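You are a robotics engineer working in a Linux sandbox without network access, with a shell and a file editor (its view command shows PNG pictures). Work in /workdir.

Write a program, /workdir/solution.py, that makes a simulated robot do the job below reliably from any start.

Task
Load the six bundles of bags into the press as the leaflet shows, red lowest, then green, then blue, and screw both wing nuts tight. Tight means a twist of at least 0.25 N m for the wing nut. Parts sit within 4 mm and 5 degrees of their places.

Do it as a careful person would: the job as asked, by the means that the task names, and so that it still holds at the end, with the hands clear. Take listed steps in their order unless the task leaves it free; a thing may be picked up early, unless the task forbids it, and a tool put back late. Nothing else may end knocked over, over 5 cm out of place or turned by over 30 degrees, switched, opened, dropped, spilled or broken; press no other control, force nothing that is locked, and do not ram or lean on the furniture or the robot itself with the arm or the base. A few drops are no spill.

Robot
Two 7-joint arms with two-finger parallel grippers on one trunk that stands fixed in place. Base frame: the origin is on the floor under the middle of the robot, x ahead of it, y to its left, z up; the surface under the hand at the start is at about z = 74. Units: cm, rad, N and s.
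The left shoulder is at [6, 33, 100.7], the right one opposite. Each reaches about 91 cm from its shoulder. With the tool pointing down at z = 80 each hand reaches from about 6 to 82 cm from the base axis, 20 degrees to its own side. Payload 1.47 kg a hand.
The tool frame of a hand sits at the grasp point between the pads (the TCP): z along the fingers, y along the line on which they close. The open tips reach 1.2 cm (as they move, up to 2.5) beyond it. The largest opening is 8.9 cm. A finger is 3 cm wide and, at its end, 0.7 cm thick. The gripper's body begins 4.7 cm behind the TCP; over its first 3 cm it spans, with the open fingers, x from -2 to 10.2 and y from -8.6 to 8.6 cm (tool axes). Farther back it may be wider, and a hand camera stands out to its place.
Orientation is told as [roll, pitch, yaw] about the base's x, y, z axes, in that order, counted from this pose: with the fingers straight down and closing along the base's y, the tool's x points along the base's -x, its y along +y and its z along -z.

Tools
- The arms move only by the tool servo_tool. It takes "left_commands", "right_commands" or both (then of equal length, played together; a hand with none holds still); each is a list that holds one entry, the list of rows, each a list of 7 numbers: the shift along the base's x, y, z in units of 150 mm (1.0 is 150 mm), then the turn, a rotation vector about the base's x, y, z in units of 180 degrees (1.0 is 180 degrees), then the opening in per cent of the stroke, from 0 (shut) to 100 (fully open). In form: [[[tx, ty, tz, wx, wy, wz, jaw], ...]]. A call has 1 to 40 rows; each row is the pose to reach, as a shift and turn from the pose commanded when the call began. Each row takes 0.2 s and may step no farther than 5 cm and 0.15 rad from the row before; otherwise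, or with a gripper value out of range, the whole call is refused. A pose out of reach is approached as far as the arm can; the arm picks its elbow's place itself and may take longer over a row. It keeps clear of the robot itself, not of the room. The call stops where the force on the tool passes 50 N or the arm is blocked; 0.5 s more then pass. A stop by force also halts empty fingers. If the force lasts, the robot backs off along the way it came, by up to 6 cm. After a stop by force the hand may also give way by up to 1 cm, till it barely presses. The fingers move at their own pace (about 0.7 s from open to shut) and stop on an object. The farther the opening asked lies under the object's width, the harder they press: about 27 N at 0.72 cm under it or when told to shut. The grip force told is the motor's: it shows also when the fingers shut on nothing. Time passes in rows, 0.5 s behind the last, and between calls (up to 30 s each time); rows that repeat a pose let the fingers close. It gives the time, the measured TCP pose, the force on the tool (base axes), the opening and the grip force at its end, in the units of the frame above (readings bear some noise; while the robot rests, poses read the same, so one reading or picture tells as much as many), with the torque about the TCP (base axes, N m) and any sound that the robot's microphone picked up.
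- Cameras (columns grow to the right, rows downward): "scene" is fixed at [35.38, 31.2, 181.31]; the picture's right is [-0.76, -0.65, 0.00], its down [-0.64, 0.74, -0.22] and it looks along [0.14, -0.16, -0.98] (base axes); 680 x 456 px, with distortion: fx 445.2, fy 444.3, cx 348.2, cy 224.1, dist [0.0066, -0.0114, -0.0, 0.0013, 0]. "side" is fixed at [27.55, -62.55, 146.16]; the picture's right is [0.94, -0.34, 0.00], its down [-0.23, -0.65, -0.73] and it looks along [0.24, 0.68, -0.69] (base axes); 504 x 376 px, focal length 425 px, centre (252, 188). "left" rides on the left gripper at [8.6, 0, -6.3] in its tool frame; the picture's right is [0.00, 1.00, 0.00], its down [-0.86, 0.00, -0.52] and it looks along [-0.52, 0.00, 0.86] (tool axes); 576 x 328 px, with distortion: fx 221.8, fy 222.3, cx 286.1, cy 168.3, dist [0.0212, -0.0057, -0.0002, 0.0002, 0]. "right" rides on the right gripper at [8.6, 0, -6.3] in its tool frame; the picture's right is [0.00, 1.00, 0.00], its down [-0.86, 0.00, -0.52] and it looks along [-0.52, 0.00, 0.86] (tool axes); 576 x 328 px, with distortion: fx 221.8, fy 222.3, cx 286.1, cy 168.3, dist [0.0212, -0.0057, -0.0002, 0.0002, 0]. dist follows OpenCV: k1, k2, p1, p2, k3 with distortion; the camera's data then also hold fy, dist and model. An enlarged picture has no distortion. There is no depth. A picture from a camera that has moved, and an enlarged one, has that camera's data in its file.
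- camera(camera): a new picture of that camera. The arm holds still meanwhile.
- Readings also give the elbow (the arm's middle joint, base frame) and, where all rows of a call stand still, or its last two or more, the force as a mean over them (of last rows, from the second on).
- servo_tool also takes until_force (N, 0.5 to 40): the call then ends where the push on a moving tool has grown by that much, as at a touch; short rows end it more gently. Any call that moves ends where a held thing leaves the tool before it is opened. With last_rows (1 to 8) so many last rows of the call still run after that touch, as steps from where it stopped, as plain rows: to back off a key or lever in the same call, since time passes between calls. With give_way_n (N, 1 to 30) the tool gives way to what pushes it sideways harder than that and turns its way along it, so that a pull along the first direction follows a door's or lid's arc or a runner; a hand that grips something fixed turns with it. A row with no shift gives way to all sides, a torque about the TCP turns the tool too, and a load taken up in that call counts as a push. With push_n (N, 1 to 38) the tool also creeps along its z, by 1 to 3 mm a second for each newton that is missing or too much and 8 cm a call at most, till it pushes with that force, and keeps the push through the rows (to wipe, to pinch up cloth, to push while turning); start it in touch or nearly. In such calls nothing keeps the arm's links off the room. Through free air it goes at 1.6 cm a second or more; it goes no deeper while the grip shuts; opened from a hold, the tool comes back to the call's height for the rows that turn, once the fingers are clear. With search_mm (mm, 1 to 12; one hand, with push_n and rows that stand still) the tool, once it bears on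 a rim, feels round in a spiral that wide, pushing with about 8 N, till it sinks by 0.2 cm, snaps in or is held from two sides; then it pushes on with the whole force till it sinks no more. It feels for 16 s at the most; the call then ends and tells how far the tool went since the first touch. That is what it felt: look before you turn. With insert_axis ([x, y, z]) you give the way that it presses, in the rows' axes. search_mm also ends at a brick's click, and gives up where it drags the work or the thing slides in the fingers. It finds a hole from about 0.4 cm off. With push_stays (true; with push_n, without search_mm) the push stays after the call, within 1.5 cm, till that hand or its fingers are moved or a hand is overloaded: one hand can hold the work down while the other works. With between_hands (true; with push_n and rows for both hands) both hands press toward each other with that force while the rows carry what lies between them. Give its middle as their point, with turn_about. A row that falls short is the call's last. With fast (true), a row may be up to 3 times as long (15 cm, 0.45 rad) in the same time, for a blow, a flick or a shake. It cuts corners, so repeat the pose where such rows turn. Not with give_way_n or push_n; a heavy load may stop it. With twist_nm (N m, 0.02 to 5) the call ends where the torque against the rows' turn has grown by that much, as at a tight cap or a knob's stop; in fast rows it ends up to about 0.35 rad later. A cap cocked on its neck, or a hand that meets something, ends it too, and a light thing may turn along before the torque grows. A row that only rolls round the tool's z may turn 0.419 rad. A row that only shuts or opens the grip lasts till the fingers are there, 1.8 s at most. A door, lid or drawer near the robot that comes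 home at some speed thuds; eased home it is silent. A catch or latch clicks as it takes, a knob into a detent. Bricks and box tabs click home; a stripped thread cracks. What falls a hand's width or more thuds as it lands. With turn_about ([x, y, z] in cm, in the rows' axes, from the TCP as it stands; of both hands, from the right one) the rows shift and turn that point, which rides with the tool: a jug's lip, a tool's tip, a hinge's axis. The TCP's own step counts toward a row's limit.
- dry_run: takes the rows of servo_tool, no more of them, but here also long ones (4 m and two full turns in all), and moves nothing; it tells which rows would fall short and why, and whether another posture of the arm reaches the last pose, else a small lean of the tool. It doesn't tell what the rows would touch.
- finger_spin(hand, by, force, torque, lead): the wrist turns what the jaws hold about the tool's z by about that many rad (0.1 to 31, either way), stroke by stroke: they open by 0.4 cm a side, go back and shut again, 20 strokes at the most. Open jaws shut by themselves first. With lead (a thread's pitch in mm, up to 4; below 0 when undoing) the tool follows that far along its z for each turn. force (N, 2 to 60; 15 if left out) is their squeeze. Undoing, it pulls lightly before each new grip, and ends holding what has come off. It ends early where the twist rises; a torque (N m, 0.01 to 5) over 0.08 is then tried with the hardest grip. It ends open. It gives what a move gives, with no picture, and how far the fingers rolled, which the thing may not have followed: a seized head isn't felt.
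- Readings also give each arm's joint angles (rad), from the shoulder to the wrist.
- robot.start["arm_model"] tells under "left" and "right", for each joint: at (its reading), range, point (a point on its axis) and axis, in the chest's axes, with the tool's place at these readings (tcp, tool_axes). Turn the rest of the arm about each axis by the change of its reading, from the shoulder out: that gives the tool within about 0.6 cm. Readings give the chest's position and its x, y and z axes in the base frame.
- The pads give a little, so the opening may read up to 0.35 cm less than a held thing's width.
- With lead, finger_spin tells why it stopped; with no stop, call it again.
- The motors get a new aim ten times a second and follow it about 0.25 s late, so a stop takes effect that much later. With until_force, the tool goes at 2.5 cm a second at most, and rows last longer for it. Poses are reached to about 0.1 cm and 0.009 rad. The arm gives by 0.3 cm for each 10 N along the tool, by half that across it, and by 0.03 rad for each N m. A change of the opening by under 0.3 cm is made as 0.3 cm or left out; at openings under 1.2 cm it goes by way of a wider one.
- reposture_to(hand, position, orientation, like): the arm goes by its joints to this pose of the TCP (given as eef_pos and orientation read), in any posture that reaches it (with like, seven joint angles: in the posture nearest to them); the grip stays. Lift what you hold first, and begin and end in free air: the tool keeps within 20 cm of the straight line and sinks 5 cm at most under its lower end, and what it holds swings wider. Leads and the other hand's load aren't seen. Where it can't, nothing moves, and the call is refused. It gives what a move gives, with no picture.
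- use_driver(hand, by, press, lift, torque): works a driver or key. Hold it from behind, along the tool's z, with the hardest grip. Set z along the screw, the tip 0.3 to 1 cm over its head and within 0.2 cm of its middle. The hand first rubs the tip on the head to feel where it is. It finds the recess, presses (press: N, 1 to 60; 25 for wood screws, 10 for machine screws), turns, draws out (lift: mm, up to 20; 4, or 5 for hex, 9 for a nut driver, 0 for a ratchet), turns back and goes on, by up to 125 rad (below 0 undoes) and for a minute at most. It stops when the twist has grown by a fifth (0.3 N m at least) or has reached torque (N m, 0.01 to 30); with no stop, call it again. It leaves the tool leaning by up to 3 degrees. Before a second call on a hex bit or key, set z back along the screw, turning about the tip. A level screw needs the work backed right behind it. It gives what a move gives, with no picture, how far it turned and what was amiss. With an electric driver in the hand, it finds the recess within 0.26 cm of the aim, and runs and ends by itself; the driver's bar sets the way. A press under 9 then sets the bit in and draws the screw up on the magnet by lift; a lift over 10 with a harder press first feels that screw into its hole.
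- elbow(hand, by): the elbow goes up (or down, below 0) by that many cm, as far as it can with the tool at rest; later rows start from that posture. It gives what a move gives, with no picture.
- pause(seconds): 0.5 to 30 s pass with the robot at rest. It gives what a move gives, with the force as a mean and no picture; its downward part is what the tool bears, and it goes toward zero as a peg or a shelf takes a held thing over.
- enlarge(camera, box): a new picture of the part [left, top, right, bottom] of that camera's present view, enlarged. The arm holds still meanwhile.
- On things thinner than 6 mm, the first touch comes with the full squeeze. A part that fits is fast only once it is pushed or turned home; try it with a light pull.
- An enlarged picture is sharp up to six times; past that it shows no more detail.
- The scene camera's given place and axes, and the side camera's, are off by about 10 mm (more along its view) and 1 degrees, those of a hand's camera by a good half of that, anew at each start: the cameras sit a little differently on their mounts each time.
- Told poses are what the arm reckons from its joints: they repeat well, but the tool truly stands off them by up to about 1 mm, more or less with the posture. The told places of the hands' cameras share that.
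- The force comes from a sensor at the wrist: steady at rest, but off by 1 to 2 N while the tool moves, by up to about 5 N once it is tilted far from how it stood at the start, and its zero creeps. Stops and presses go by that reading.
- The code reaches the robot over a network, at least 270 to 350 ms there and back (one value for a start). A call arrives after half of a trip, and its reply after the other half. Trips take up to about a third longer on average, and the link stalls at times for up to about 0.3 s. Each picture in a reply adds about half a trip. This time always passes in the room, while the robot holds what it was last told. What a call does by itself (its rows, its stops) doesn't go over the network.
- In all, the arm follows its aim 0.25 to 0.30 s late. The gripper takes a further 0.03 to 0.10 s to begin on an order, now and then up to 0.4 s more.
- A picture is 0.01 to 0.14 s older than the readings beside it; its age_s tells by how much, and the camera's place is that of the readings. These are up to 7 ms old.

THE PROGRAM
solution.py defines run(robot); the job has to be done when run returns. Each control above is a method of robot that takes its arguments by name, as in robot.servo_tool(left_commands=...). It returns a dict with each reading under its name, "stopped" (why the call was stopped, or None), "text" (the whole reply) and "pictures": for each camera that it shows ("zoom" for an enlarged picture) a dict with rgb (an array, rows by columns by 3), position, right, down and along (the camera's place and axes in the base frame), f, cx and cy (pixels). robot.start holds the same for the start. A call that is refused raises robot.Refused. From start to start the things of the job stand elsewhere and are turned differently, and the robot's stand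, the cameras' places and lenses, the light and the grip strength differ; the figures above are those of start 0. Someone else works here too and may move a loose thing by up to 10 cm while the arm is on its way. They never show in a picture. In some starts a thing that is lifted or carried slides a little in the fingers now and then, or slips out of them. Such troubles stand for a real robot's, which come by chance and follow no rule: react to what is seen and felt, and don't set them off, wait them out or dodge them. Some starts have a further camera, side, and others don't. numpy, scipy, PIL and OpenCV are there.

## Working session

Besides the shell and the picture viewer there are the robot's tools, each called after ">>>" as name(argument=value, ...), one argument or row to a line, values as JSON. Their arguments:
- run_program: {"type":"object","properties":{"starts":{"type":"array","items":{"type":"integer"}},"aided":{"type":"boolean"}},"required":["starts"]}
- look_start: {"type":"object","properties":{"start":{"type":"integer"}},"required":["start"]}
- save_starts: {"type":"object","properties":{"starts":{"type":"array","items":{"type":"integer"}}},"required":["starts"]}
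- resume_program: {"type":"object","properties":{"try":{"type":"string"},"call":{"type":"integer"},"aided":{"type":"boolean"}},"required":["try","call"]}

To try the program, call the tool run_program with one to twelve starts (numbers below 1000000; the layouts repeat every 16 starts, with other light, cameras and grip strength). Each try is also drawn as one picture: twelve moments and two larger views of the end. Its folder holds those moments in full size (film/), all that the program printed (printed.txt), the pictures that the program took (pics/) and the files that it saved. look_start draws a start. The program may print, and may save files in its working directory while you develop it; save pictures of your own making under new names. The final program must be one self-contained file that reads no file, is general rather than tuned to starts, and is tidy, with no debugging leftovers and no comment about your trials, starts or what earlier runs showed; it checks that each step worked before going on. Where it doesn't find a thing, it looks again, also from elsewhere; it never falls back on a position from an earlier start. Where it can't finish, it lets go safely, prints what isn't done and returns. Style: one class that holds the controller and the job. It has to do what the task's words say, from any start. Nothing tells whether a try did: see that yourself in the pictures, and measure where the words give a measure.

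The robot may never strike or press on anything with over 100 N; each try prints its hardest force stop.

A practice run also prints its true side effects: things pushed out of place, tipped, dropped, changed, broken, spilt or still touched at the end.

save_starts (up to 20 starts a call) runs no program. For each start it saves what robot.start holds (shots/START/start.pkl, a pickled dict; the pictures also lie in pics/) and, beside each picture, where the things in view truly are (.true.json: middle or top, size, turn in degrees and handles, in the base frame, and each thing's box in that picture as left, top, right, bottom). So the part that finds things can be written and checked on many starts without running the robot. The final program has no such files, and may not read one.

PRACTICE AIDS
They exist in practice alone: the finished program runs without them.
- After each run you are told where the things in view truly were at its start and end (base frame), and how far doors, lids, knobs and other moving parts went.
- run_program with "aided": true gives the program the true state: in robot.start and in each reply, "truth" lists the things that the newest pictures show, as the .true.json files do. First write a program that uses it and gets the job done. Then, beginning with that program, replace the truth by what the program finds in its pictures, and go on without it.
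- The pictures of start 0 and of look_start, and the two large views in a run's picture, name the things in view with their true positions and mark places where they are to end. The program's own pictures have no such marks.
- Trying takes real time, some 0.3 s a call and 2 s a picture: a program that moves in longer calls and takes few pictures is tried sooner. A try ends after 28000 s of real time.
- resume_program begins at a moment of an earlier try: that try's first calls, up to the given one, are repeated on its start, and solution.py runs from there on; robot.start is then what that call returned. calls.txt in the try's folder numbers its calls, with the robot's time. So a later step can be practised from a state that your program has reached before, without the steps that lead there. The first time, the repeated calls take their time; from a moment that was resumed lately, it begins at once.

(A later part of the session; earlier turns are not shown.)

```bash
cd /workdir; cat src/a_geom.py src/b_parts.py src/c_arm.py
```

```text
"""Load the bag press as its leaflet shows and screw both wing nuts tight.

Every part has a small solid model. The hand cameras, calibrated on the press bed, find the parts by
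colour and measure them by fitting the models' edges, on the table and again in the fingers. Grasps
and arm postures are chosen against a model of the room, and every contact is made under a force limit.
Units: cm, rad, N, N m. Poses are 4 x 4 matrices in the base frame.
"""
from contextlib import suppress
from functools import lru_cache, partial
from itertools import islice, product

import cv2
import numpy as np
from scipy import ndimage
from scipy.optimize import least_squares
from scipy.spatial.transform import Rotation

UP = np.array([0.0, 0.0, 1.0])
DEG = np.pi / 180


class Record:
    """A few named values."""

    def __init__(self, **values):
        vars(self).update(values)


# ---------------------------------------------------------------- poses

def frame(position=(0, 0, 0), axes=None):
    pose = np.eye(4)
    pose[:3, 3] = position
    if axes is not None:
        pose[:3, :3] = axes
    return pose


def turn(vector):
    return cv2.Rodrigues(np.asarray(vector, float))[0]


def turn_of(axes):
    return Rotation.from_matrix(axes).as_rotvec()


def flat(x, y, z, yaw=0.0):
    return frame((x, y, z), turn(UP * yaw))


def inverse(pose):
    return frame(-pose[:3, :3].T @ pose[:3, 3], pose[:3, :3].T)


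def apply(pose, points):
    return np.asarray(points) @ pose[:3, :3].T + pose[:3, 3]


def shifted(pose, shift):
    return frame(pose[:3, 3] + shift, pose[:3, :3])


def turned(pose, vector, pivot):
    axes = turn(vector)
    return frame(pivot + axes @ (pose[:3, 3] - pivot), axes @ pose[:3, :3])


def between(a, b, share):
    return frame(a[:3, 3] + share * (b[:3, 3] - a[:3, 3]),
                 turn(share * turn_of(b[:3, :3] @ a[:3, :3].T)) @ a[:3, :3])


def apart(a, b, shape):
    """How far the points of a shape move, at the most, between two poses."""
    return np.linalg.norm(apply(a, shape.points) - apply(b, shape.points), axis=1).max()


def bearing(vector):
    return np.arctan2(vector[1], vector[0])


def heading(angle):
    return np.array([np.cos(angle), np.sin(angle), 0.0])


def wrap(angle, period=2 * np.pi):
    return (angle + period / 2) % period - period / 2


def tool_axes(side, lean=0.0):
    """Tool axes with the camera toward the bearing `side` and the fingers leaning that way."""
    z = heading(side) * np.sin(lean) - UP * np.cos(lean)
    x = heading(side) * np.cos(lean) + UP * np.sin(lean)
    return np.c_[x, np.cross(z, x), z]


# ---------------------------------------------------------------- solid models

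def prism(outline, low, high, place=None, smooth=False, solid=True):
    """A convex outline (counter-clockwise) drawn out along z; if not solid, just the rims of a hole."""
    a = np.array(outline, float)
    b, count = np.roll(a, -1, 0), len(a)
    side = np.c_[(b - a)[:, 1], (a - b)[:, 0], np.zeros(count)]
    side /= np.linalg.norm(side, axis=1)[:, None]
    up = np.tile(UP, (count, 1))
    a0, a1, b0, b1 = (np.c_[ring, np.full(count, z)] for ring in (a, b) for z in (low, high))
    piece = Record(start=np.r_[a1, a0, a0], end=np.r_[b1, b0, a1], face1=np.r_[up, -up, side],
                   face2=np.r_[side, side, np.roll(side, 1, 0)] if solid else np.r_[up, -up, side],
                   sharp=np.r_[np.ones(2 * count, bool), np.full(count, not smooth)], solid=solid,
                   normals=np.r_[side, [UP, -UP]], anchors=np.r_[a0, a1[:1], a0[:1]])
    if place is not None:
        for name in ("start", "end", "anchors"):
            setattr(piece, name, apply(place, getattr(piece, name)))
        for name in ("face1", "face2", "normals"):
            setattr(piece, name, getattr(piece, name) @ place[:3, :3].T)
    return piece


def block(x, y, half_x, half_y, low, high, place=None):
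    return prism([(x - half_x, y - half_y), (x + half_x, y - half_y), (x + half_x, y + half_y),
                  (x - half_x, y + half_y)], low, high, place)


def cylinder(x, y, radius, low, high, solid=True, sides=32):
    angles = np.arange(sides) * 2 * np.pi / sides
    return prism(np.c_[x + radius * np.cos(angles), y + radius * np.sin(angles)], low, high, None, True, solid)


def model(pieces, spacing):
    """Points along all edges, and the bounding planes of all solid pieces."""
    def joined(name):
        return np.concatenate([getattr(piece, name) for piece in pieces])

    start, span = joined("start"), joined("end") - joined("start")
    length = np.linalg.norm(span, axis=1)
    counts = np.maximum(1, np.round(length / spacing).astype(int))
    edge = np.repeat(np.arange(len(start)), counts)
    share = np.concatenate([(np.arange(count) + 0.5) / count for count in counts])
    solids = [piece for piece in pieces if piece.solid]
    return Record(points=start[edge] + span[edge] * share[:, None], tangents=(span / length[:, None])[edge],
                  face1=joined("face1")[edge], face2=joined("face2")[edge], sharp=joined("sharp")[edge],
                  hulls=[piece.start for piece in solids], middle=(start.min(0) + start.max(0)) / 2,
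                  size=np.ptp(start, axis=0), radius=np.linalg.norm(np.ptp(start, axis=0)) / 2,
                  normals=np.concatenate([piece.normals for piece in solids]),
                  offsets=np.concatenate([(piece.normals * piece.anchors).sum(1) for piece in solids]),
                  firsts=np.cumsum([0] + [len(piece.normals) for piece in solids[:-1]]))


def distances(shape, points):
    """How far each point is outside the shape, at least; negative inside."""
    return np.maximum.reduceat(points @ shape.normals.T - shape.offsets, shape.firsts, axis=1).min(1)


def near_box(shape, points, margin):
    return (np.abs(points - shape.middle) < shape.size / 2 + margin).all(-1)


def hidden(shape, points, eye):
    """Which of the points the shape hides from the eye."""
    rate = (eye - points) @ shape.normals.T
    rate[np.abs(rate) < 1e-9] = 1e-9
    crossing = (shape.offsets - 0.015 - points @ shape.normals.T) / rate
    enter = np.maximum.reduceat(np.where(rate < 0, crossing, 0), shape.firsts, axis=1)
    leave = np.minimum.reduceat(np.where(rate > 0, crossing, 1), shape.firsts, axis=1)
    return (np.maximum(enter, 0) < np.minimum(leave, 1)).any(1)


# ---------------------------------------------------------------- measuring in pictures

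def project(view, points):
    local = apply(inverse(view.pose), points)
    return local[..., :2] / np.maximum(local[..., 2:], 1e-3) * view.focal + view.centre


def in_sight(view, points, blockers):
    """Which points lie within the picture and behind none of the (shape, pose) blockers."""
    pixels = project(view, points)
    seen = ((pixels > 3) & (pixels < np.array(view.rgb.shape[1::-1]) - 4)).all(1)
    for shape, pose in blockers:
        back = inverse(pose)
        seen[seen] = ~hidden(shape, apply(back, points[seen]), apply(back, view.pose[:3, 3]))
    return seen


def outline_in_view(view, shape, pose, axes, blockers):
    """The visible edge points, and how they move across their edges with the part's pose."""
    sight = apply(inverse(pose), view.pose[:3, 3]) - shape.points
    front1, front2 = (sight * shape.face1).sum(1) > 0, (sight * shape.face2).sum(1) > 0
    chosen = np.flatnonzero(np.where(shape.sharp, front1 | front2, front1 ^ front2))
    chosen = chosen[in_sight(view, apply(pose, shape.points[chosen]), [(shape, pose), *view.blockers, *blockers])]
    world = apply(pose, shape.points[chosen])
    pixels = project(view, world)
    along = project(view, world + 0.02 * shape.tangents[chosen] @ pose[:3, :3].T) - pixels
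    along /= np.linalg.norm(along, axis=1)[:, None] + 1e-12
    across = np.c_[-along[:, 1], along[:, 0]]
    local = apply(inverse(view.pose), world)
    gain = across * view.focal / local[:, 2:]
    gain = np.c_[gain, -(gain * local[:, :2]).sum(1) / local[:, 2]]
    pull = gain @ view.pose[:3, :3].T
    slopes = np.c_[pull @ axes, np.cross(world - apply(pose, shape.middle), pull) @ axes]
    return Record(view=view, pixels=pixels, along=along, across=across, slopes=slopes)


def edge_profiles(outline, stride, reach):
    """Colour contrast across each edge point, at 2 * reach + 1 places that lie `stride` pixels apart."""
    image = cv2.GaussianBlur(outline.view.rgb.astype(np.float32), (0, 0), max(0.8, 0.7 * stride))
    steps = np.arange(-reach - 1, reach + 2)[:, None] * stride
    colours = 0
    for side in (-1.5, 0, 1.5):
        at = (outline.pixels + side * outline.along)[:, None] + outline.across[:, None] * steps
        colours = colours + cv2.remap(image, at.astype(np.float32), None, cv2.INTER_CUBIC,
                                      borderMode=cv2.BORDER_REPLICATE) / 3
    contrast = np.linalg.norm(colours[:, 2:] - colours[:, :-2], axis=2) / min(1.0, stride)
    peaks = contrast == ndimage.maximum_filter1d(contrast, 3, axis=1)
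    peaks[:, [0, -1]] = False
    return contrast, np.where(peaks & (contrast > 6), contrast / (contrast + 20), 0)


def search_edges(outlines, spread):
    """The step, within the spread, that lays most of the model's edges on edges of the pictures."""
    reach, tables, slopes = 40, [], []
    for outline in outlines:
        stride = max(0.7, 2.2 * np.median(np.linalg.norm(outline.slopes * spread, axis=1)) / reach)
        tables.append(edge_profiles(outline, stride, reach)[1])
        slopes.append(outline.slopes * spread / stride)
    random = np.random.default_rng(0)
    some = random.permutation(sum(map(len, tables)))[:700]
    table, slopes = np.concatenate(tables)[some], np.concatenate(slopes)[some].astype(np.float32)
    steps = random.normal(0, 0.8, (3000, len(spread)))
    steps[0] = 0
    scale = np.median(np.linalg.norm(slopes, axis=1)) + 1e-6
    for width in (4, 3, 2, 1.5, 1.2, 1):
        bell = -0.5 * (np.arange(-10, 11) / width) ** 2
        soft = np.exp(ndimage.grey_dilation(np.log(table + 1e-6), structure=bell[None]))
        soft[:, 0] = soft[:, -1] = soft.mean(1)
        places = np.clip(np.rint(steps.astype(np.float32) @ slopes.T).astype(int) + reach, 0, 2 * reach)
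        scores = soft[np.arange(len(soft)), places].mean(1) - 0.003 * (steps ** 2).sum(1)
        best = steps[np.argsort(-scores)[:60]]
        steps = np.r_[best, np.repeat(best, 25, 0) + random.normal(0, 0.7 * width / scale, (1500, len(spread)))]
    return best[0] * spread


def settle_edges(outlines, spread, so_far, width):
    """A robust least-squares step onto the nearest edges, and the share of points that then lie on one."""
    misses, weights, slopes = [], [], []
    for outline in outlines:
        grain = max(1.0, outline.view.focal[0] / 600)
        reach, rows = int(2 * width * grain) + 2, np.arange(len(outline.pixels))
        contrast, peaks = edge_profiles(outline, 0.5, reach)
        liking = peaks * np.exp(-0.5 * (np.arange(-reach, reach + 1) / (0.6 * reach)) ** 2)
        at = np.clip(liking.argmax(1), 1, 2 * reach - 1)
        before, here, after = (contrast[rows, at + k] for k in (-1, 0, 1))
        fraction = np.clip(0.5 * (before - after) / np.minimum(before - 2 * here + after, -1e-6), -0.5, 0.5)
        misses.append(0.5 * (at - reach + fraction) / grain)
        weights.append(peaks[rows, at])
        slopes.append(outline.slopes * spread / grain)
    miss, weight, slope = map(np.concatenate, (misses, weights, slopes))
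    step = np.zeros(len(spread))
    for _ in range(6):
        trust = weight / (1 + ((miss - slope @ step) / (0.5 * width)) ** 2) ** 2
        step = np.linalg.solve(slope.T @ (slope * trust[:, None]) + np.eye(len(spread)),
                               slope.T @ (trust * miss) - so_far / spread)
    return step * spread, np.mean((np.abs(miss - slope @ step) < 1.2) & (weight > 0))


def fit(views, shape, pose, spread, axes=np.eye(3), blockers=(), searches=(1, 0.3)):
    """Fit a part's pose to the edges in the views. Its support is the share of its edges that are found.

    The spread tells how far off the three shifts and three turns, along `axes`, may be.
    """
    spread, so_far, support, points = np.array(spread, float), np.zeros(6), 0.0, 0
    for share, width in [(share, None) for share in searches] + [(None, width) for width in (3, 2, 1.5)]:
        outlines = [outline_in_view(view, shape, pose, axes, blockers) for view in views]
        outlines = [outline for outline in outlines if len(outline.pixels) > 10]
        points = sum(len(outline.pixels) for outline in outlines)
        if not outlines:
            return Record(pose=pose, support=0.0, points=0)
        if share:
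            step = search_edges(outlines, spread * share)
        else:
            step, support = settle_edges(outlines, spread, so_far, width)
        so_far += step
        pose = shifted(turned(pose, axes @ step[3:], apply(pose, shape.middle)), axes @ step[:3])
    return Record(pose=pose, support=support, points=points)


# ---------------------------------------------------------------- the parts and the gripper

TABLE = 74.0
ROD = 8.8               # from the middle of the bed to each rod
ROD_TOP = 18.2
SHOULDER = 13.27        # where a rod's thread ends and its shank begins
NOSE = 0.21             # length of a rod's thin end
POCKET = 3.65           # from the middle of a tray to the middle of each bundle
PEG = 1.8               # how high the pegs on the strip hold the washers
WING = [(0.8, 0.25), (1.58, 0.42), (2.46, 1.42), (2.37, 2.14), (2.14, 2.42), (1.43, 2.33), (0.8, 1.2)]
WING_DOWN = 18 * DEG    # how far a nut on its side can roll
NOSE_DOWN = 32 * DEG    # and how far it can nod onto both wing tips
ALONG_Y = frame(axes=turn([np.pi / 2, 0, 0]))                   # outlines in x and z
ALONG_X = frame(axes=[[0, 0, 1], [1, 0, 0], [0, 1, 0]])         # outlines in y and z
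OPEN = 8.88
HOVER = 8.0             # from this far above its place a hand looks and then feels its way down
UPRIGHT = np.eye(4)
ON_ITS_SIDE = {"nut": frame((0, 1.2, 0.95)) @ ALONG_Y, "buffer": frame((0, 0.9, 1.3)) @ ALONG_Y}
NUT_RESTS = [*(ON_ITS_SIDE["nut"] @ flat(0, 0, 0, roll) for roll in (0, -WING_DOWN, WING_DOWN)),
             frame(UP * 0.95 * np.cos(NOSE_DOWN), turn([NOSE_DOWN, 0, 0])) @ frame((0, 1.2, 0)) @ ALONG_Y]


def tray(floor):
    """The rib and the fences that hold two bundles."""
    pieces = [block(0, 0, 0.975, 5.18, floor, floor + 0.87)]
    for sign in (-1, 1):
        pieces += [block(sign * 6.43, 0, 0.14, 5.19, floor, floor + 0.35),
                   block(0, sign * 5.05, 6.29, 0.14, floor, floor + 0.35)]
    return pieces


def plate(half_width, height):
    return [block(0, 0, 10.5, half_width, 0, height)] + [cylinder(x, 0, 0.6, 0, height, False) for x in (-ROD, ROD)]


def ring(radius, bore, height):
    return [cylinder(0, 0, radius, 0, height, sides=48), cylinder(0, 0, bore, 0, height, False)]


def rods(*spans):
    return [cylinder(x, 0, radius, low, high, sides=16) for x in (-ROD, ROD) for radius, low, high in spans]


def kind(pieces, spacing, colour, count, level):
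    """`level` is the height of the face that bears the next part."""
    return Record(shape=model(pieces, spacing), colour=colour, count=count, level=level)


THREADS = rods((0.5, SHOULDER, ROD_TOP - NOSE), (0.405, ROD_TOP - NOSE, ROD_TOP))
ROD_ENDS = model(THREADS, 0.1)
BUNDLE = [block(0, 0, 2.48, 4.75, 0, 2.2), block(0, 0, 1.25, 4.755, 0, 2.205)]
KINDS = {
    "bed": kind([block(0, 0, 10.68, 5.71, 0.1, 2)] + tray(2) + rods((0.5, 2, SHOULDER)) + THREADS, 0.3, "slate", 1, 2.0),
    "board": kind(plate(5.3, 0.8) + tray(0.8), 0.3, "wood", 2, 0.8),
    "top board": kind(plate(5.3, 1.4) + [block(0, 0, 1.18, 4.48, 1.4, 2.29)], 0.3, "teal", 1, 2.3),
    "beam": kind(plate(1.5, 1.6), 0.25, "yellow", 1, 1.6),
    "red bundle": kind(BUNDLE, 0.2, "red", 2, 2.2),
    "green bundle": kind(BUNDLE, 0.2, "green", 2, 2.2),
    "blue bundle": kind(BUNDLE, 0.2, "blue", 2, 2.2),
    "strip": kind([block(0, 0, 12.5, 1.95, 0, 0.4)] + [cylinder(x, 0, 0.4, 0.4, 2.6, sides=6) for x in (-10, -4, 4, 10)],
                  0.3, "wood", 1, 0.4),
    "buffer": kind(ring(1.3, 0.56, 1.8), 0.15, "black", 2, 1.8),
    "washer": kind(ring(1.5, 0.55, 0.3), 0.15, "white", 2, 0.3),
    "nut": kind(ring(0.95, 0.535, 1.2) + [prism(WING, -0.19, 0.19, flat(0, 0, 0, yaw) @ ALONG_Y) for yaw in (0, np.pi)],
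                0.12, "brass", 2, 1.2),
}


def layers():
    """The press from the bed up: each layer's kind of part and its seats in the bed's frame."""
    level, found = KINDS["bed"].level, []
    for name, spacing in (("red bundle", POCKET), ("board", 0), ("green bundle", POCKET), ("board", 0), ("blue bundle", POCKET),
                          ("top board", 0), ("beam", 0), ("buffer", ROD), ("washer", ROD), ("nut", ROD)):
        found.append(Record(name=name, seats=[flat(x, 0, level) for x in sorted({-spacing, spacing})]))
        level += KINDS[name].level
    return found


LAYERS = layers()
LET_GO = {"buffer": ROD_TOP - 1.5, "washer": ROD_TOP - 1.5, "nut": ROD_TOP - 0.95}      # heights on the rod


def hold(height, width, depth, sides, offsets=(0,), leans=(-37, -20, 0, 20, 31, 40, 47, 53), squeeze=1.0, rise=HOVER,
         below=0.0):
    """How a part is held: the pads meet it `below` this height on its axis, reach `depth` lower and close in by `squeeze`.

    The camera may stand at any of the `sides` (degrees from the part's x), the hold be offset that way.
    """
    return Record(point=UP * height, width=width, depth=depth, sides=np.array(sides) * DEG, offsets=offsets,
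                  leans=np.array(leans) * DEG, squeeze=squeeze, rise=rise, below=below)


HOLDS = {               # by colour, and by how the part rests
    **{(colour, "upright"): hold(1.75, 4.96, 0.7, (90, 270), (-3, -1.5, 0, 1.5, 3)) for colour in ("red", "green", "blue")},
    ("wood", "upright"): hold(1.3, 1.95, 0.42, (90, 270), (-1.5, 0, 1.5)),
    ("teal", "upright"): hold(1.9, 2.36, 0.42, (90, 270), (-1.5, 0, 1.5)),
    ("yellow", "upright"): hold(0.95, 3.0, 0.7, (0, 180), (-3, -1.5, 0, 1.5, 3)),
    ("black", "upright"): hold(1.1, 2.6, 0.75, range(0, 360, 20), squeeze=0.4),
    ("black", "lying"): hold(1.0, 2.6, 0.9, (90, 270), (-0.5, 0, 0.5), squeeze=0.42),
    ("white", "upright"): hold(0.15, 3.0, 0.55, range(0, 360, 20)),
    ("brass", "upright"): hold(0.7, 1.9, 0.45, (0, 180), leans=(0,), rise=4.0),
    ("brass", "lying"): hold(1.42, 4.92, 0.7, (90, 270), (-0.5, 0, 0.5)),
    ("brass", "rolled"): hold(1.55, 4.8, 0.37, (90, 270), leans=(-31, -20, 0, 20, 31, 40), below=0.52),
}


def lies(pose):
    return pose[2, 2] < 0.5


def roll_of(pose):
    """How far a part on its side has rolled about its axis."""
    return np.arctan2(pose[2, 0], pose[2, 1]) if lies(pose) else 0.0


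def floor_under(name, pose):
    """The height of what a part rests on. Under a washer on its peg there is room."""
    lowest = apply(pose, KINDS[name].shape.points)[:, 2].min()
    return TABLE if name == "washer" and abs(lowest - TABLE - PEG) < 0.2 else max(TABLE, lowest)


def likely_rests(name, pose):
    """The poses that a part may have at this place."""
    if name != "nut" or not lies(pose):
        return [pose]
    place = flat(*apply(pose, UP * 1.2)[:2], floor_under(name, pose), bearing(pose[:3, 0]))
    return [place @ rest for rest in NUT_RESTS]


def hold_for(name, pose):
    rolled = name == "nut" and abs(roll_of(pose)) > WING_DOWN / 2
    return HOLDS[KINDS[name].colour, "rolled" if rolled else "lying" if lies(pose) else "upright"]


def is_round(name, lying=False):
    return name in ("buffer", "washer") and not lying


def tip(gap):
    """How far the fingertips reach beyond the tool's origin at this opening."""
    return np.sqrt(5.47 ** 2 - ((gap - 1.7) / 2) ** 2) - 2.93


@lru_cache
def gripper(gap):
    """The fingers and the body of a gripper at this opening, in the tool's frame."""
    end, inner = tip(gap), gap / 2
    knuckle = np.interp(gap, (0, 2, 5.5, OPEN), (5.1, 6.05, 7.35, 8.55))
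    height = np.interp(gap, (0, 2, 5.5, OPEN), (-3.9, -4.1, -5.15, -6.75))
    links = [(1, -8), (4.5, -9), (knuckle, height - 1.2), (knuckle, height), (inner + 1.4, end - 3.8), (inner, end - 4.2)]
    fingers, linkage = [], []
    for side in (np.eye(4), flat(0, 0, 0, np.pi)):
        fingers += [block(0, inner + 0.35, 1.5, 0.35, end - 4.2, end, side),
                    block(0, inner + 1.05, 0.8, 0.35, end - 4.2, end - 0.8, side)]
        linkage.append(prism(links, -1.4, 1.4, side @ ALONG_X))
    body = [prism([(-3.7, -15), (3.7, -15), (2.2, -4.7), (-2.2, -4.7)], -5, 5, ALONG_Y),
            prism([(3.6, -13.2), (10.9, -8.8), (9.5, -6.4), (7.3, -7.8), (3.6, -11.8)], -1.3, 1.3, ALONG_Y),
            block(-4.4, 0, 1.2, 1.6, -12.1, -8.1)]
    return Record(fingers=model(fingers, 0.4), body=model(body + linkage, 0.8), in_view=model(fingers + linkage, 5))


def fingertips_on(point, axes, opening):
    """The hand pose at which the lowest part of the fingertips is at this point."""
    return frame(point - axes @ (-1.5 * np.sign(axes[2, 0].round(1)), 0, tip(opening)), axes)


def grasps(name, pose):
    """The hand poses that hold a part at this pose, and their costs. A leaning hand holds with the pads' corners."""
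    how, hands, costs = hold_for(name, pose), [], []
    point, tilt = apply(pose, how.point) - UP * how.below, np.cross(UP, pose[:3, 2]) * (not lies(pose))
    depth = min(how.depth, point[2] - floor_under(name, pose) - 0.06)
    for side, lean, offset in product(how.sides + bearing(pose[:3, 0]), how.leans, how.offsets):
        slope, axes = abs(np.sin(lean)), tool_axes(side, lean)
        from_edge = min(1.5, 0.45 * depth / max(slope, 1e-6))
        contact = (np.sign(lean) * (from_edge - 1.5), 0, tip(how.width) - (depth - from_edge * slope) / np.cos(lean))
        hands.append(turned(frame(point + offset * heading(side) - axes @ contact, axes), tilt, point))
        costs.append(1.5 * lean ** 2 + 0.15 * abs(offset))
    return np.array(hands), np.array(costs)


# ---------------------------------------------------------------- arm kinematics, many postures at once

HAND_DOWN = np.diag([-1.0, 1.0, -1.0])
STRAIGHT_ELBOW = 0.4
BALLS = np.array([      # they cover the arm: link, place from the shoulder (ahead, outward, up) and radius
    (2, 0, 0, 19, 5), (2, 5.3, 7, 29.3, 6), (2, 5.3, -1, 29.3, 6), (3, -2.5, 7, 36.5, 5.5), (3, -2.5, 0, 37, 5.5),
    (3, -2.5, 0, 46, 5), (4, -2.5, 5, 54, 4.5), (4, -2.5, 6.5, 62.5, 4.5), (4, -2.5, 0, 63.5, 5.5),
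    (5, -10.1, 0, 65, 5.5), (5, -10.1, 0, 71, 4.8)])


def reading(reply, side):
    return frame(reply[f"{side}_eef_pos"], Rotation.from_euler("xyz", reply[f"{side}_orientation"]).as_matrix() @ HAND_DOWN)


def roll_pitch_yaw(hand):
    """A hand's orientation as the robot tells it; this holds at a pitch of a right angle too."""
    axes = hand[:3, :3] @ HAND_DOWN
    yaw = bearing(axes[:, 0])
    axes = turn(-UP * yaw) @ axes
    return np.array([np.arctan2(-axes[1, 2], axes[1, 1]), np.arctan2(-axes[2, 0], axes[0, 0]), yaw])


def joint_chain(start, side):
    """The arm's axes, joints, tool and covering balls in the base frame, with all joints at zero."""
    told = start["arm_model"][side]
    chest = frame(start["chest position"], Rotation.from_matrix(np.transpose(start["chest axes"])).as_matrix())
    axes = np.array(told["axis"], float) @ chest[:3, :3].T
    tool = frame(told["tcp"], Rotation.from_matrix(np.transpose(told["tool_axes"])).as_matrix())
    chain = Record(axes=axes / np.linalg.norm(axes, axis=1)[:, None], points=apply(chest, told["point"]),
                   tool=chest @ tool, limits=np.array(told["range"], float).T)
    chain.tool, chain.axes, chain.points, _ = (values[0] for values in forward(chain, -np.array([told["at"]])))
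    chain.balls = chain.points[0] + BALLS[:, 1:4] * (1, np.sign(chain.points[0, 1]), 1)
    return chain


def forward(chain, angles):
    """The tool poses, each joint's axis and a point on it, and how each link has moved."""
    cross = np.cross(np.eye(3), chain.axes[:, None])
    angles = angles[..., None, None]
    turns = np.eye(3) + np.sin(angles) * cross + (1 - np.cos(angles)) * (cross @ cross)
    links = np.tile(np.eye(4), (len(angles), 7, 1, 1))
    links[..., :3, :3], links[..., :3, 3] = turns, chain.points - (turns @ chain.points[..., None])[..., 0]
    for joint in range(1, 7):
        links[:, joint] = links[:, joint - 1] @ links[:, joint]
    axes, points = ((links[..., :3, :3] @ vectors[..., None])[..., 0] for vectors in (chain.axes, chain.points))
    return links[:, 6] @ chain.tool, axes, points + links[..., :3, 3], links


def arm_balls(chain, angles):
    links = forward(chain, angles)[3][:, BALLS[:, 0].astype(int)]
    return (links[..., :3, :3] @ chain.balls[..., None])[..., 0] + links[..., :3, 3]


def pursue(chain, angles, goals, steps, swing=None):
    """Move toward the goals by least joint motion, as the servo does. Gives the angles and who has arrived.

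    With `swing`, the upper arm's roll also seeks that angle and the forearm's its middle.
    """
    for step in range(steps + 1):
        poses, axes, points, _ = forward(chain, angles)
        miss = np.c_[(goals - poses)[:, :3, 3] / 100, turn_of(goals[:, :3, :3] @ poses[:, :3, :3].transpose(0, 2, 1))]
        if step == steps:
            return angles, np.abs(miss).max(1) < 0.002
        slopes = np.concatenate([np.cross(axes, poses[:, None, :3, 3] - points) / 100, axes], 2)
        pull = np.zeros((len(angles), 7, 1))
        if swing is not None and step < steps - 3:
            pull[:, 2, 0], pull[:, 4, 0] = 0.6 * (swing - angles[:, 2]), -0.12 * angles[:, 4]
        rows = slopes.transpose(0, 2, 1)
        change = pull + slopes @ np.linalg.solve(rows @ slopes + 1e-4 * np.eye(6), miss[..., None] - rows @ pull)
        angles = angles + change[..., 0] / np.maximum(1, np.abs(change).max(1) / 0.4)
        angles[:, 3] = np.maximum(angles[:, 3], STRAIGHT_ELBOW + 0.15)


def postures(chain, goals, swing=0.0):
    """An elbow-up posture for each goal, and whether it reaches that."""
    out = goals[:, :3, 3] - 25 * goals[:, :3, 2] - chain.points[0]
    angles = np.tile([0, 0.1, 0, 1.6, 0, 1.1, 0], (len(goals), 1))
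    straight_ahead = forward(chain, angles[:1])[0][0, :3, 3] - chain.points[0]
    angles[:, 0] = wrap(bearing(out.T) - bearing(straight_ahead)) * np.sign(chain.axes[0, 2])
    poses = forward(chain, angles)[0]
    rest = Rotation.from_matrix(poses[:, :3, :3].transpose(0, 2, 1) @ goals[:, :3, :3]).as_quat()
    angles[:, 6] = wrap(2 * np.arctan2(rest[:, 2], rest[:, 3])) * roll_sense(chain)
    angles, arrived = pursue(chain, angles, goals, 24, swing)
    angles[:, 6] = wrap(angles[:, 6])
    return angles, arrived


def roll_sense(chain):
    """Whether the last joint turns the tool about its z (1) or the other way (-1)."""
    return np.sign(chain.axes[6] @ chain.tool[:3, 2])


def strain(chain, angles):
    """A cost for postures near a joint's end, a stretched elbow or a straight wrist; infinite if too near."""
    room = np.minimum(angles - chain.limits[0], chain.limits[1] - angles).min(-1)
    bend = angles[..., 3] - STRAIGHT_ELBOW
    cost = (4 * np.maximum(0, 0.45 - room) + 4 * np.maximum(0, 0.7 - bend)
            + 4 * np.maximum(0, 0.35 - np.abs(angles[..., 5])) + 0.5 * angles[..., 2] ** 2 + 0.2 * angles[..., 4] ** 2)
    return np.where((room > 0.12) & (bend > 0.28), cost, np.inf)
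```

```bash
cd /workdir; cat src/d_see.py
```

```text
# ---------------------------------------------------------------- finding things by colour

CELL = 0.25
TABLE_RGB = np.array([125, 78, 58])
COLOURS = {             # ranges of hue (degrees), saturation and value, once the table has its usual colour
    "table": ((7, 24.5), (0.24, 0.76), (35, 195)),
    "wood": ((24.5, 50), (0.25, 0.68), (85, 255)),
    "yellow": ((28, 62), (0.55, 1), (90, 255)),
    "brass": ((22, 62), (0.6, 1), (50, 255)),
    "glint": ((26, 75), (0.12, 1), (150, 255)),
    "red": ((-20, 9), (0.48, 1), (70, 255)),
    "green": ((95, 152), (0.3, 1), (50, 255)),
    "teal": ((150, 195), (0.22, 1), (60, 255)),
    "blue": ((205, 245), (0.42, 1), (60, 255)),
    "slate": ((175, 265), (0.05, 0.42), (45, 200)),
    "black": ((0, 360), (0, 0.3), (0, 88)),
    "white": ((0, 360), (0, 0.24), (95, 255)),
}


def colour_gain(rgb):
    """The factors for red, green and blue that give the table in this picture its usual colour."""
    pixels = rgb.reshape(-1, 3).astype(float)
    red, green, blue = pixels.T
    table = (red > 1.3 * green) & (red < 2.3 * green) & (green > 0.95 * blue) & (green < 1.7 * blue) & (red > 35)
    return TABLE_RGB / np.median(pixels[table], 0) if table.mean() > 0.02 else np.ones(3)


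def camera_pose(picture):
    axes = np.c_[picture["right"], picture["down"], picture["along"]]
    return frame(picture["position"], Rotation.from_matrix(axes).as_matrix())


def make_view(picture, pose, gain, blockers=()):
    """A picture without distortion, with its camera's pose and the (shape, pose) things that block its sight."""
    rgb, focal = picture["rgb"], np.array([picture["f"], picture.get("fy", picture["f"])])
    centre = np.array([picture["cx"], picture["cy"]]) - 0.5
    if picture.get("dist") is not None:
        lens = np.array([[focal[0], 0, centre[0]], [0, focal[1], centre[1]], [0, 0, 1]])
        maps = cv2.initUndistortRectifyMap(lens, np.array(picture["dist"], float), None, lens, rgb.shape[1::-1], cv2.CV_32FC1)
        rgb = cv2.remap(rgb, *maps, cv2.INTER_CUBIC, borderMode=cv2.BORDER_REPLICATE)
    smooth = cv2.GaussianBlur(rgb, (0, 0), 0.6)
    balanced = np.where(smooth.min(2, keepdims=True) > 235, 255, np.minimum(smooth * gain, 255))
    hue, saturation, value = cv2.split(cv2.cvtColor(balanced.astype(np.float32), cv2.COLOR_RGB2HSV))
    masks = {name: ((hue - hues[0]) % 360 <= hues[1] - hues[0]) & (saturation >= saturations[0])
             & (saturation <= saturations[1]) & (value >= values[0]) & (value <= values[1])
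             for name, (hues, saturations, values) in COLOURS.items()}
    masks["brass"] |= masks["glint"] | (smooth.max(2) > 245)
    view = Record(rgb=rgb, focal=focal, centre=centre, pose=pose, masks=masks, blockers=list(blockers))
    masks["open"] = ~covered(view, blockers, 0.3)
    masks["bare"] = ndimage.binary_opening(masks["table"], np.ones((5, 5))) & masks["open"]
    return view


def covered(view, things, margin):
    """The pixels within `margin` of any of the (shape, pose) things."""
    mask = np.zeros(view.rgb.shape[:2], np.uint8)
    for shape, pose in things:
        for corners in shape.hulls:
            corners = apply(pose, corners)
            depth = apply(inverse(view.pose), corners)[:, 2]
            if (depth > 1).sum() > 2:
                hull = cv2.convexHull(project(view, corners[depth > 1]).round().astype(np.int32))
                cv2.fillConvexPoly(mask, hull, 1)
                cv2.polylines(mask, [hull], True, 1, int(np.clip(2 * margin * view.focal[0] / depth.max(), 1, 60)))
    return mask > 0


def sampled(mask, pixels):
    return cv2.remap(mask.astype(np.float32), pixels.astype(np.float32), None, cv2.INTER_LINEAR)


def level_grid(low, high, z, cell):
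    x, y = np.meshgrid(np.arange(low[0], high[0], cell), np.arange(low[1], high[1], cell), indexing="ij")
    return np.dstack([x, y, np.full(x.shape, z)])


def beside(shape, pose, points, margin):
    """Which points lie within the margin of a level shape's box, as seen from above."""
    return near_box(shape, apply(inverse(pose), np.where(UP, apply(pose, shape.middle), points)), margin)


def from_above(views, names, grid):
    """How much each cell has each colour, mostly by the view that looks straightest down on it."""
    sums, total = dict.fromkeys(names, 0), 1e-9
    for view in views:
        ray, pixels = view.pose[:3, 3] - grid, project(view, grid)
        weight = sampled(view.masks["open"], pixels) * (ray[..., 2] ** 2 / (ray ** 2).sum(2)) ** 5
        total = total + weight
        for name in sums:
            sums[name] = sums[name] + weight * sampled(view.masks[name], pixels)
    return {name: (sums[name] / total).astype(np.float32) for name in names}


@lru_cache(None)
def stencils(name, lying, yaw):
    """Weights over the cells in and around a part: where its colour is, its rim, and a bundle's white flanks."""
    shape, rest = KINDS[name].shape, ON_ITS_SIDE[name] if lying else UPRIGHT
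    size = np.ceil(min(shape.radius + 1.5, 14) / CELL) * CELL
    grid = level_grid((-size, -size), (size + CELL / 2,) * 2, 0, CELL)
    local = apply(flat(0, 0, 0, -yaw), grid.reshape(-1, 3))
    heights = (0.95,) if lying else (0.2, 0.6, 1.5)
    depth = np.min([distances(shape, apply(inverse(rest), local + UP * z)) for z in heights], 0)
    inside = (depth < 0).reshape(grid.shape[:2])
    away = ndimage.distance_transform_edt(~inside) * CELL
    band = (np.abs(local[:, 0]) < 1.25).reshape(inside.shape)
    bore = (np.hypot(local[:, 0], local[:, 1]) < 0.6).reshape(inside.shape)
    regions = [inside & band, (away > 0.3) & (away < 1.3), inside & ~band] if "bundle" in name else \
        [inside & ~(bore & (not lying)), (away > 0.3) & (away < 1.3)]
    return [region.astype(np.float32) / region.sum() for region in regions]


def spot(views, name, floor, low, high, lying=False, things=(), on_top=False):
    """Where, between two corners and beside (or on top of) the known things, such a part may rest: (score, pose), best first."""
    part, rest = KINDS[name], ON_ITS_SIDE[name] if lying else UPRIGHT
    margin = min(part.shape.radius, 12.5) + 1.5
    grid = level_grid(np.subtract(low[:2], margin), np.add(high[:2], margin), floor + part.level, CELL)
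    maps = from_above(views, (part.colour, "white", "table"), grid)
    allowed = ((grid[..., :2] >= low[:2]) & (grid[..., :2] <= high[:2])).all(2)
    for shape, pose in things:
        there = beside(shape, pose, grid, 0.2)
        maps["table"][there] = 1
        if shape is part.shape or not (on_top or name == "washer" and shape is KINDS["strip"].shape):
            maps[part.colour][there] *= 0.3
    turns = 1 if is_round(name, lying) else 36
    yaws = np.arange(turns) / turns * (2 * np.pi if name == "nut" and lying else np.pi)
    scores = []
    for yaw in yaws:
        inside, rim, *flanks = stencils(name, lying, yaw)
        score = cv2.filter2D(maps[part.colour], -1, inside) * (1 - cv2.filter2D(maps[part.colour], -1, rim))
        if flanks:
            score *= np.minimum(1, 0.3 + cv2.filter2D(maps["white"], -1, flanks[0]))
        elif part.shape.radius < 4:
            score *= np.minimum(1, 0.3 + cv2.filter2D(maps["table"], -1, rim)) ** 2
        scores.append(score)
    best, which, found = np.max(scores, 0) * allowed, np.argmax(scores, 0), []
    while best.max() > 0.25 and len(found) < 6:
        cell = np.unravel_index(best.argmax(), best.shape)
        place = flat(*grid[cell][:2], floor, yaws[which[cell]])
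        found.append((float(best[cell]), place @ rest))
        best[beside(part.shape, place @ rest, grid, 0.4 * part.shape.size[:2].min())] = 0
    return found


# ---------------------------------------------------------------- the room

ROOM_LOW, ROOM_HIGH = np.array([10, -90]), np.array([116, 90])


def table_edges(views, z):
    """The table's far, left, right and near edge, as rows of outward normal and offset."""
    grid = level_grid(ROOM_LOW, ROOM_HIGH, z, CELL)
    seen = np.max([sampled(view.masks["bare"], project(view, grid)) for view in views], 0) > 0.5
    labels, _ = ndimage.label(ndimage.binary_opening(seen, np.ones((8, 8))))
    sizes = np.bincount(labels[labels > 0])
    table = (labels > 0) & (sizes[labels] > 0.02 * sizes.max())
    border = grid[table & ~ndimage.binary_erosion(table)]

    def edges_at(askew):
        normals = np.array([heading(askew + quarter * np.pi / 2) for quarter in (0, 1, 3, 2)])
        return np.c_[normals, (border @ normals.T).max(0)]

    return max(map(edges_at, np.arange(-20, 20, 0.2) * DEG),
               key=lambda edges: np.exp(2 * (border @ edges[:, :3].T - edges[:, 3])).sum())


def clutter_field(views, things, edges, z):
    """Each 1 cm cube's distance to whatever else stands on the table: free is what a ray to the table passes.

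    What reaches back to the far wall is taken to lean on it, as the leaflets do.
    """
    grid = level_grid(ROOM_LOW, ROOM_HIGH, z, 1.0)
    free, seen = np.zeros((*grid.shape[:2], 36), bool), False
    for view in views:
        seen = seen | (sampled(view.masks["open"], project(view, grid)) > 0.5)
        for height in range(min(36, int(view.pose[2, 3] - z - 3))):
            free[..., height] |= sampled(view.masks["bare"], project(view, grid + UP * height)) > 0.5
    heights = np.where(free.any(2), free.argmax(2), np.where(seen, 36, 18))
    heights[(grid @ edges[:, :3].T > edges[:, 3] - 2).any(2)] = 0
    for shape, pose in things:
        heights[beside(shape, pose, grid, 1.0)] = 0
    heights = ndimage.grey_closing(ndimage.grey_opening(heights, (3, 3)), (4, 4))
    leaning = np.cumprod(((heights > 0) | (grid @ edges[0, :3] > edges[0, 3] - 6))[::-1], 0)[::-1]
    heights = np.where(leaning, np.minimum(heights, 1.5 + 1.8 * np.cumsum(leaning, 0)), heights)
    solid = np.arange(70) < heights[..., None]
    return ndimage.distance_transform_edt(~solid) - 0.5 if solid.any() else np.full(solid.shape, 99.0)
```

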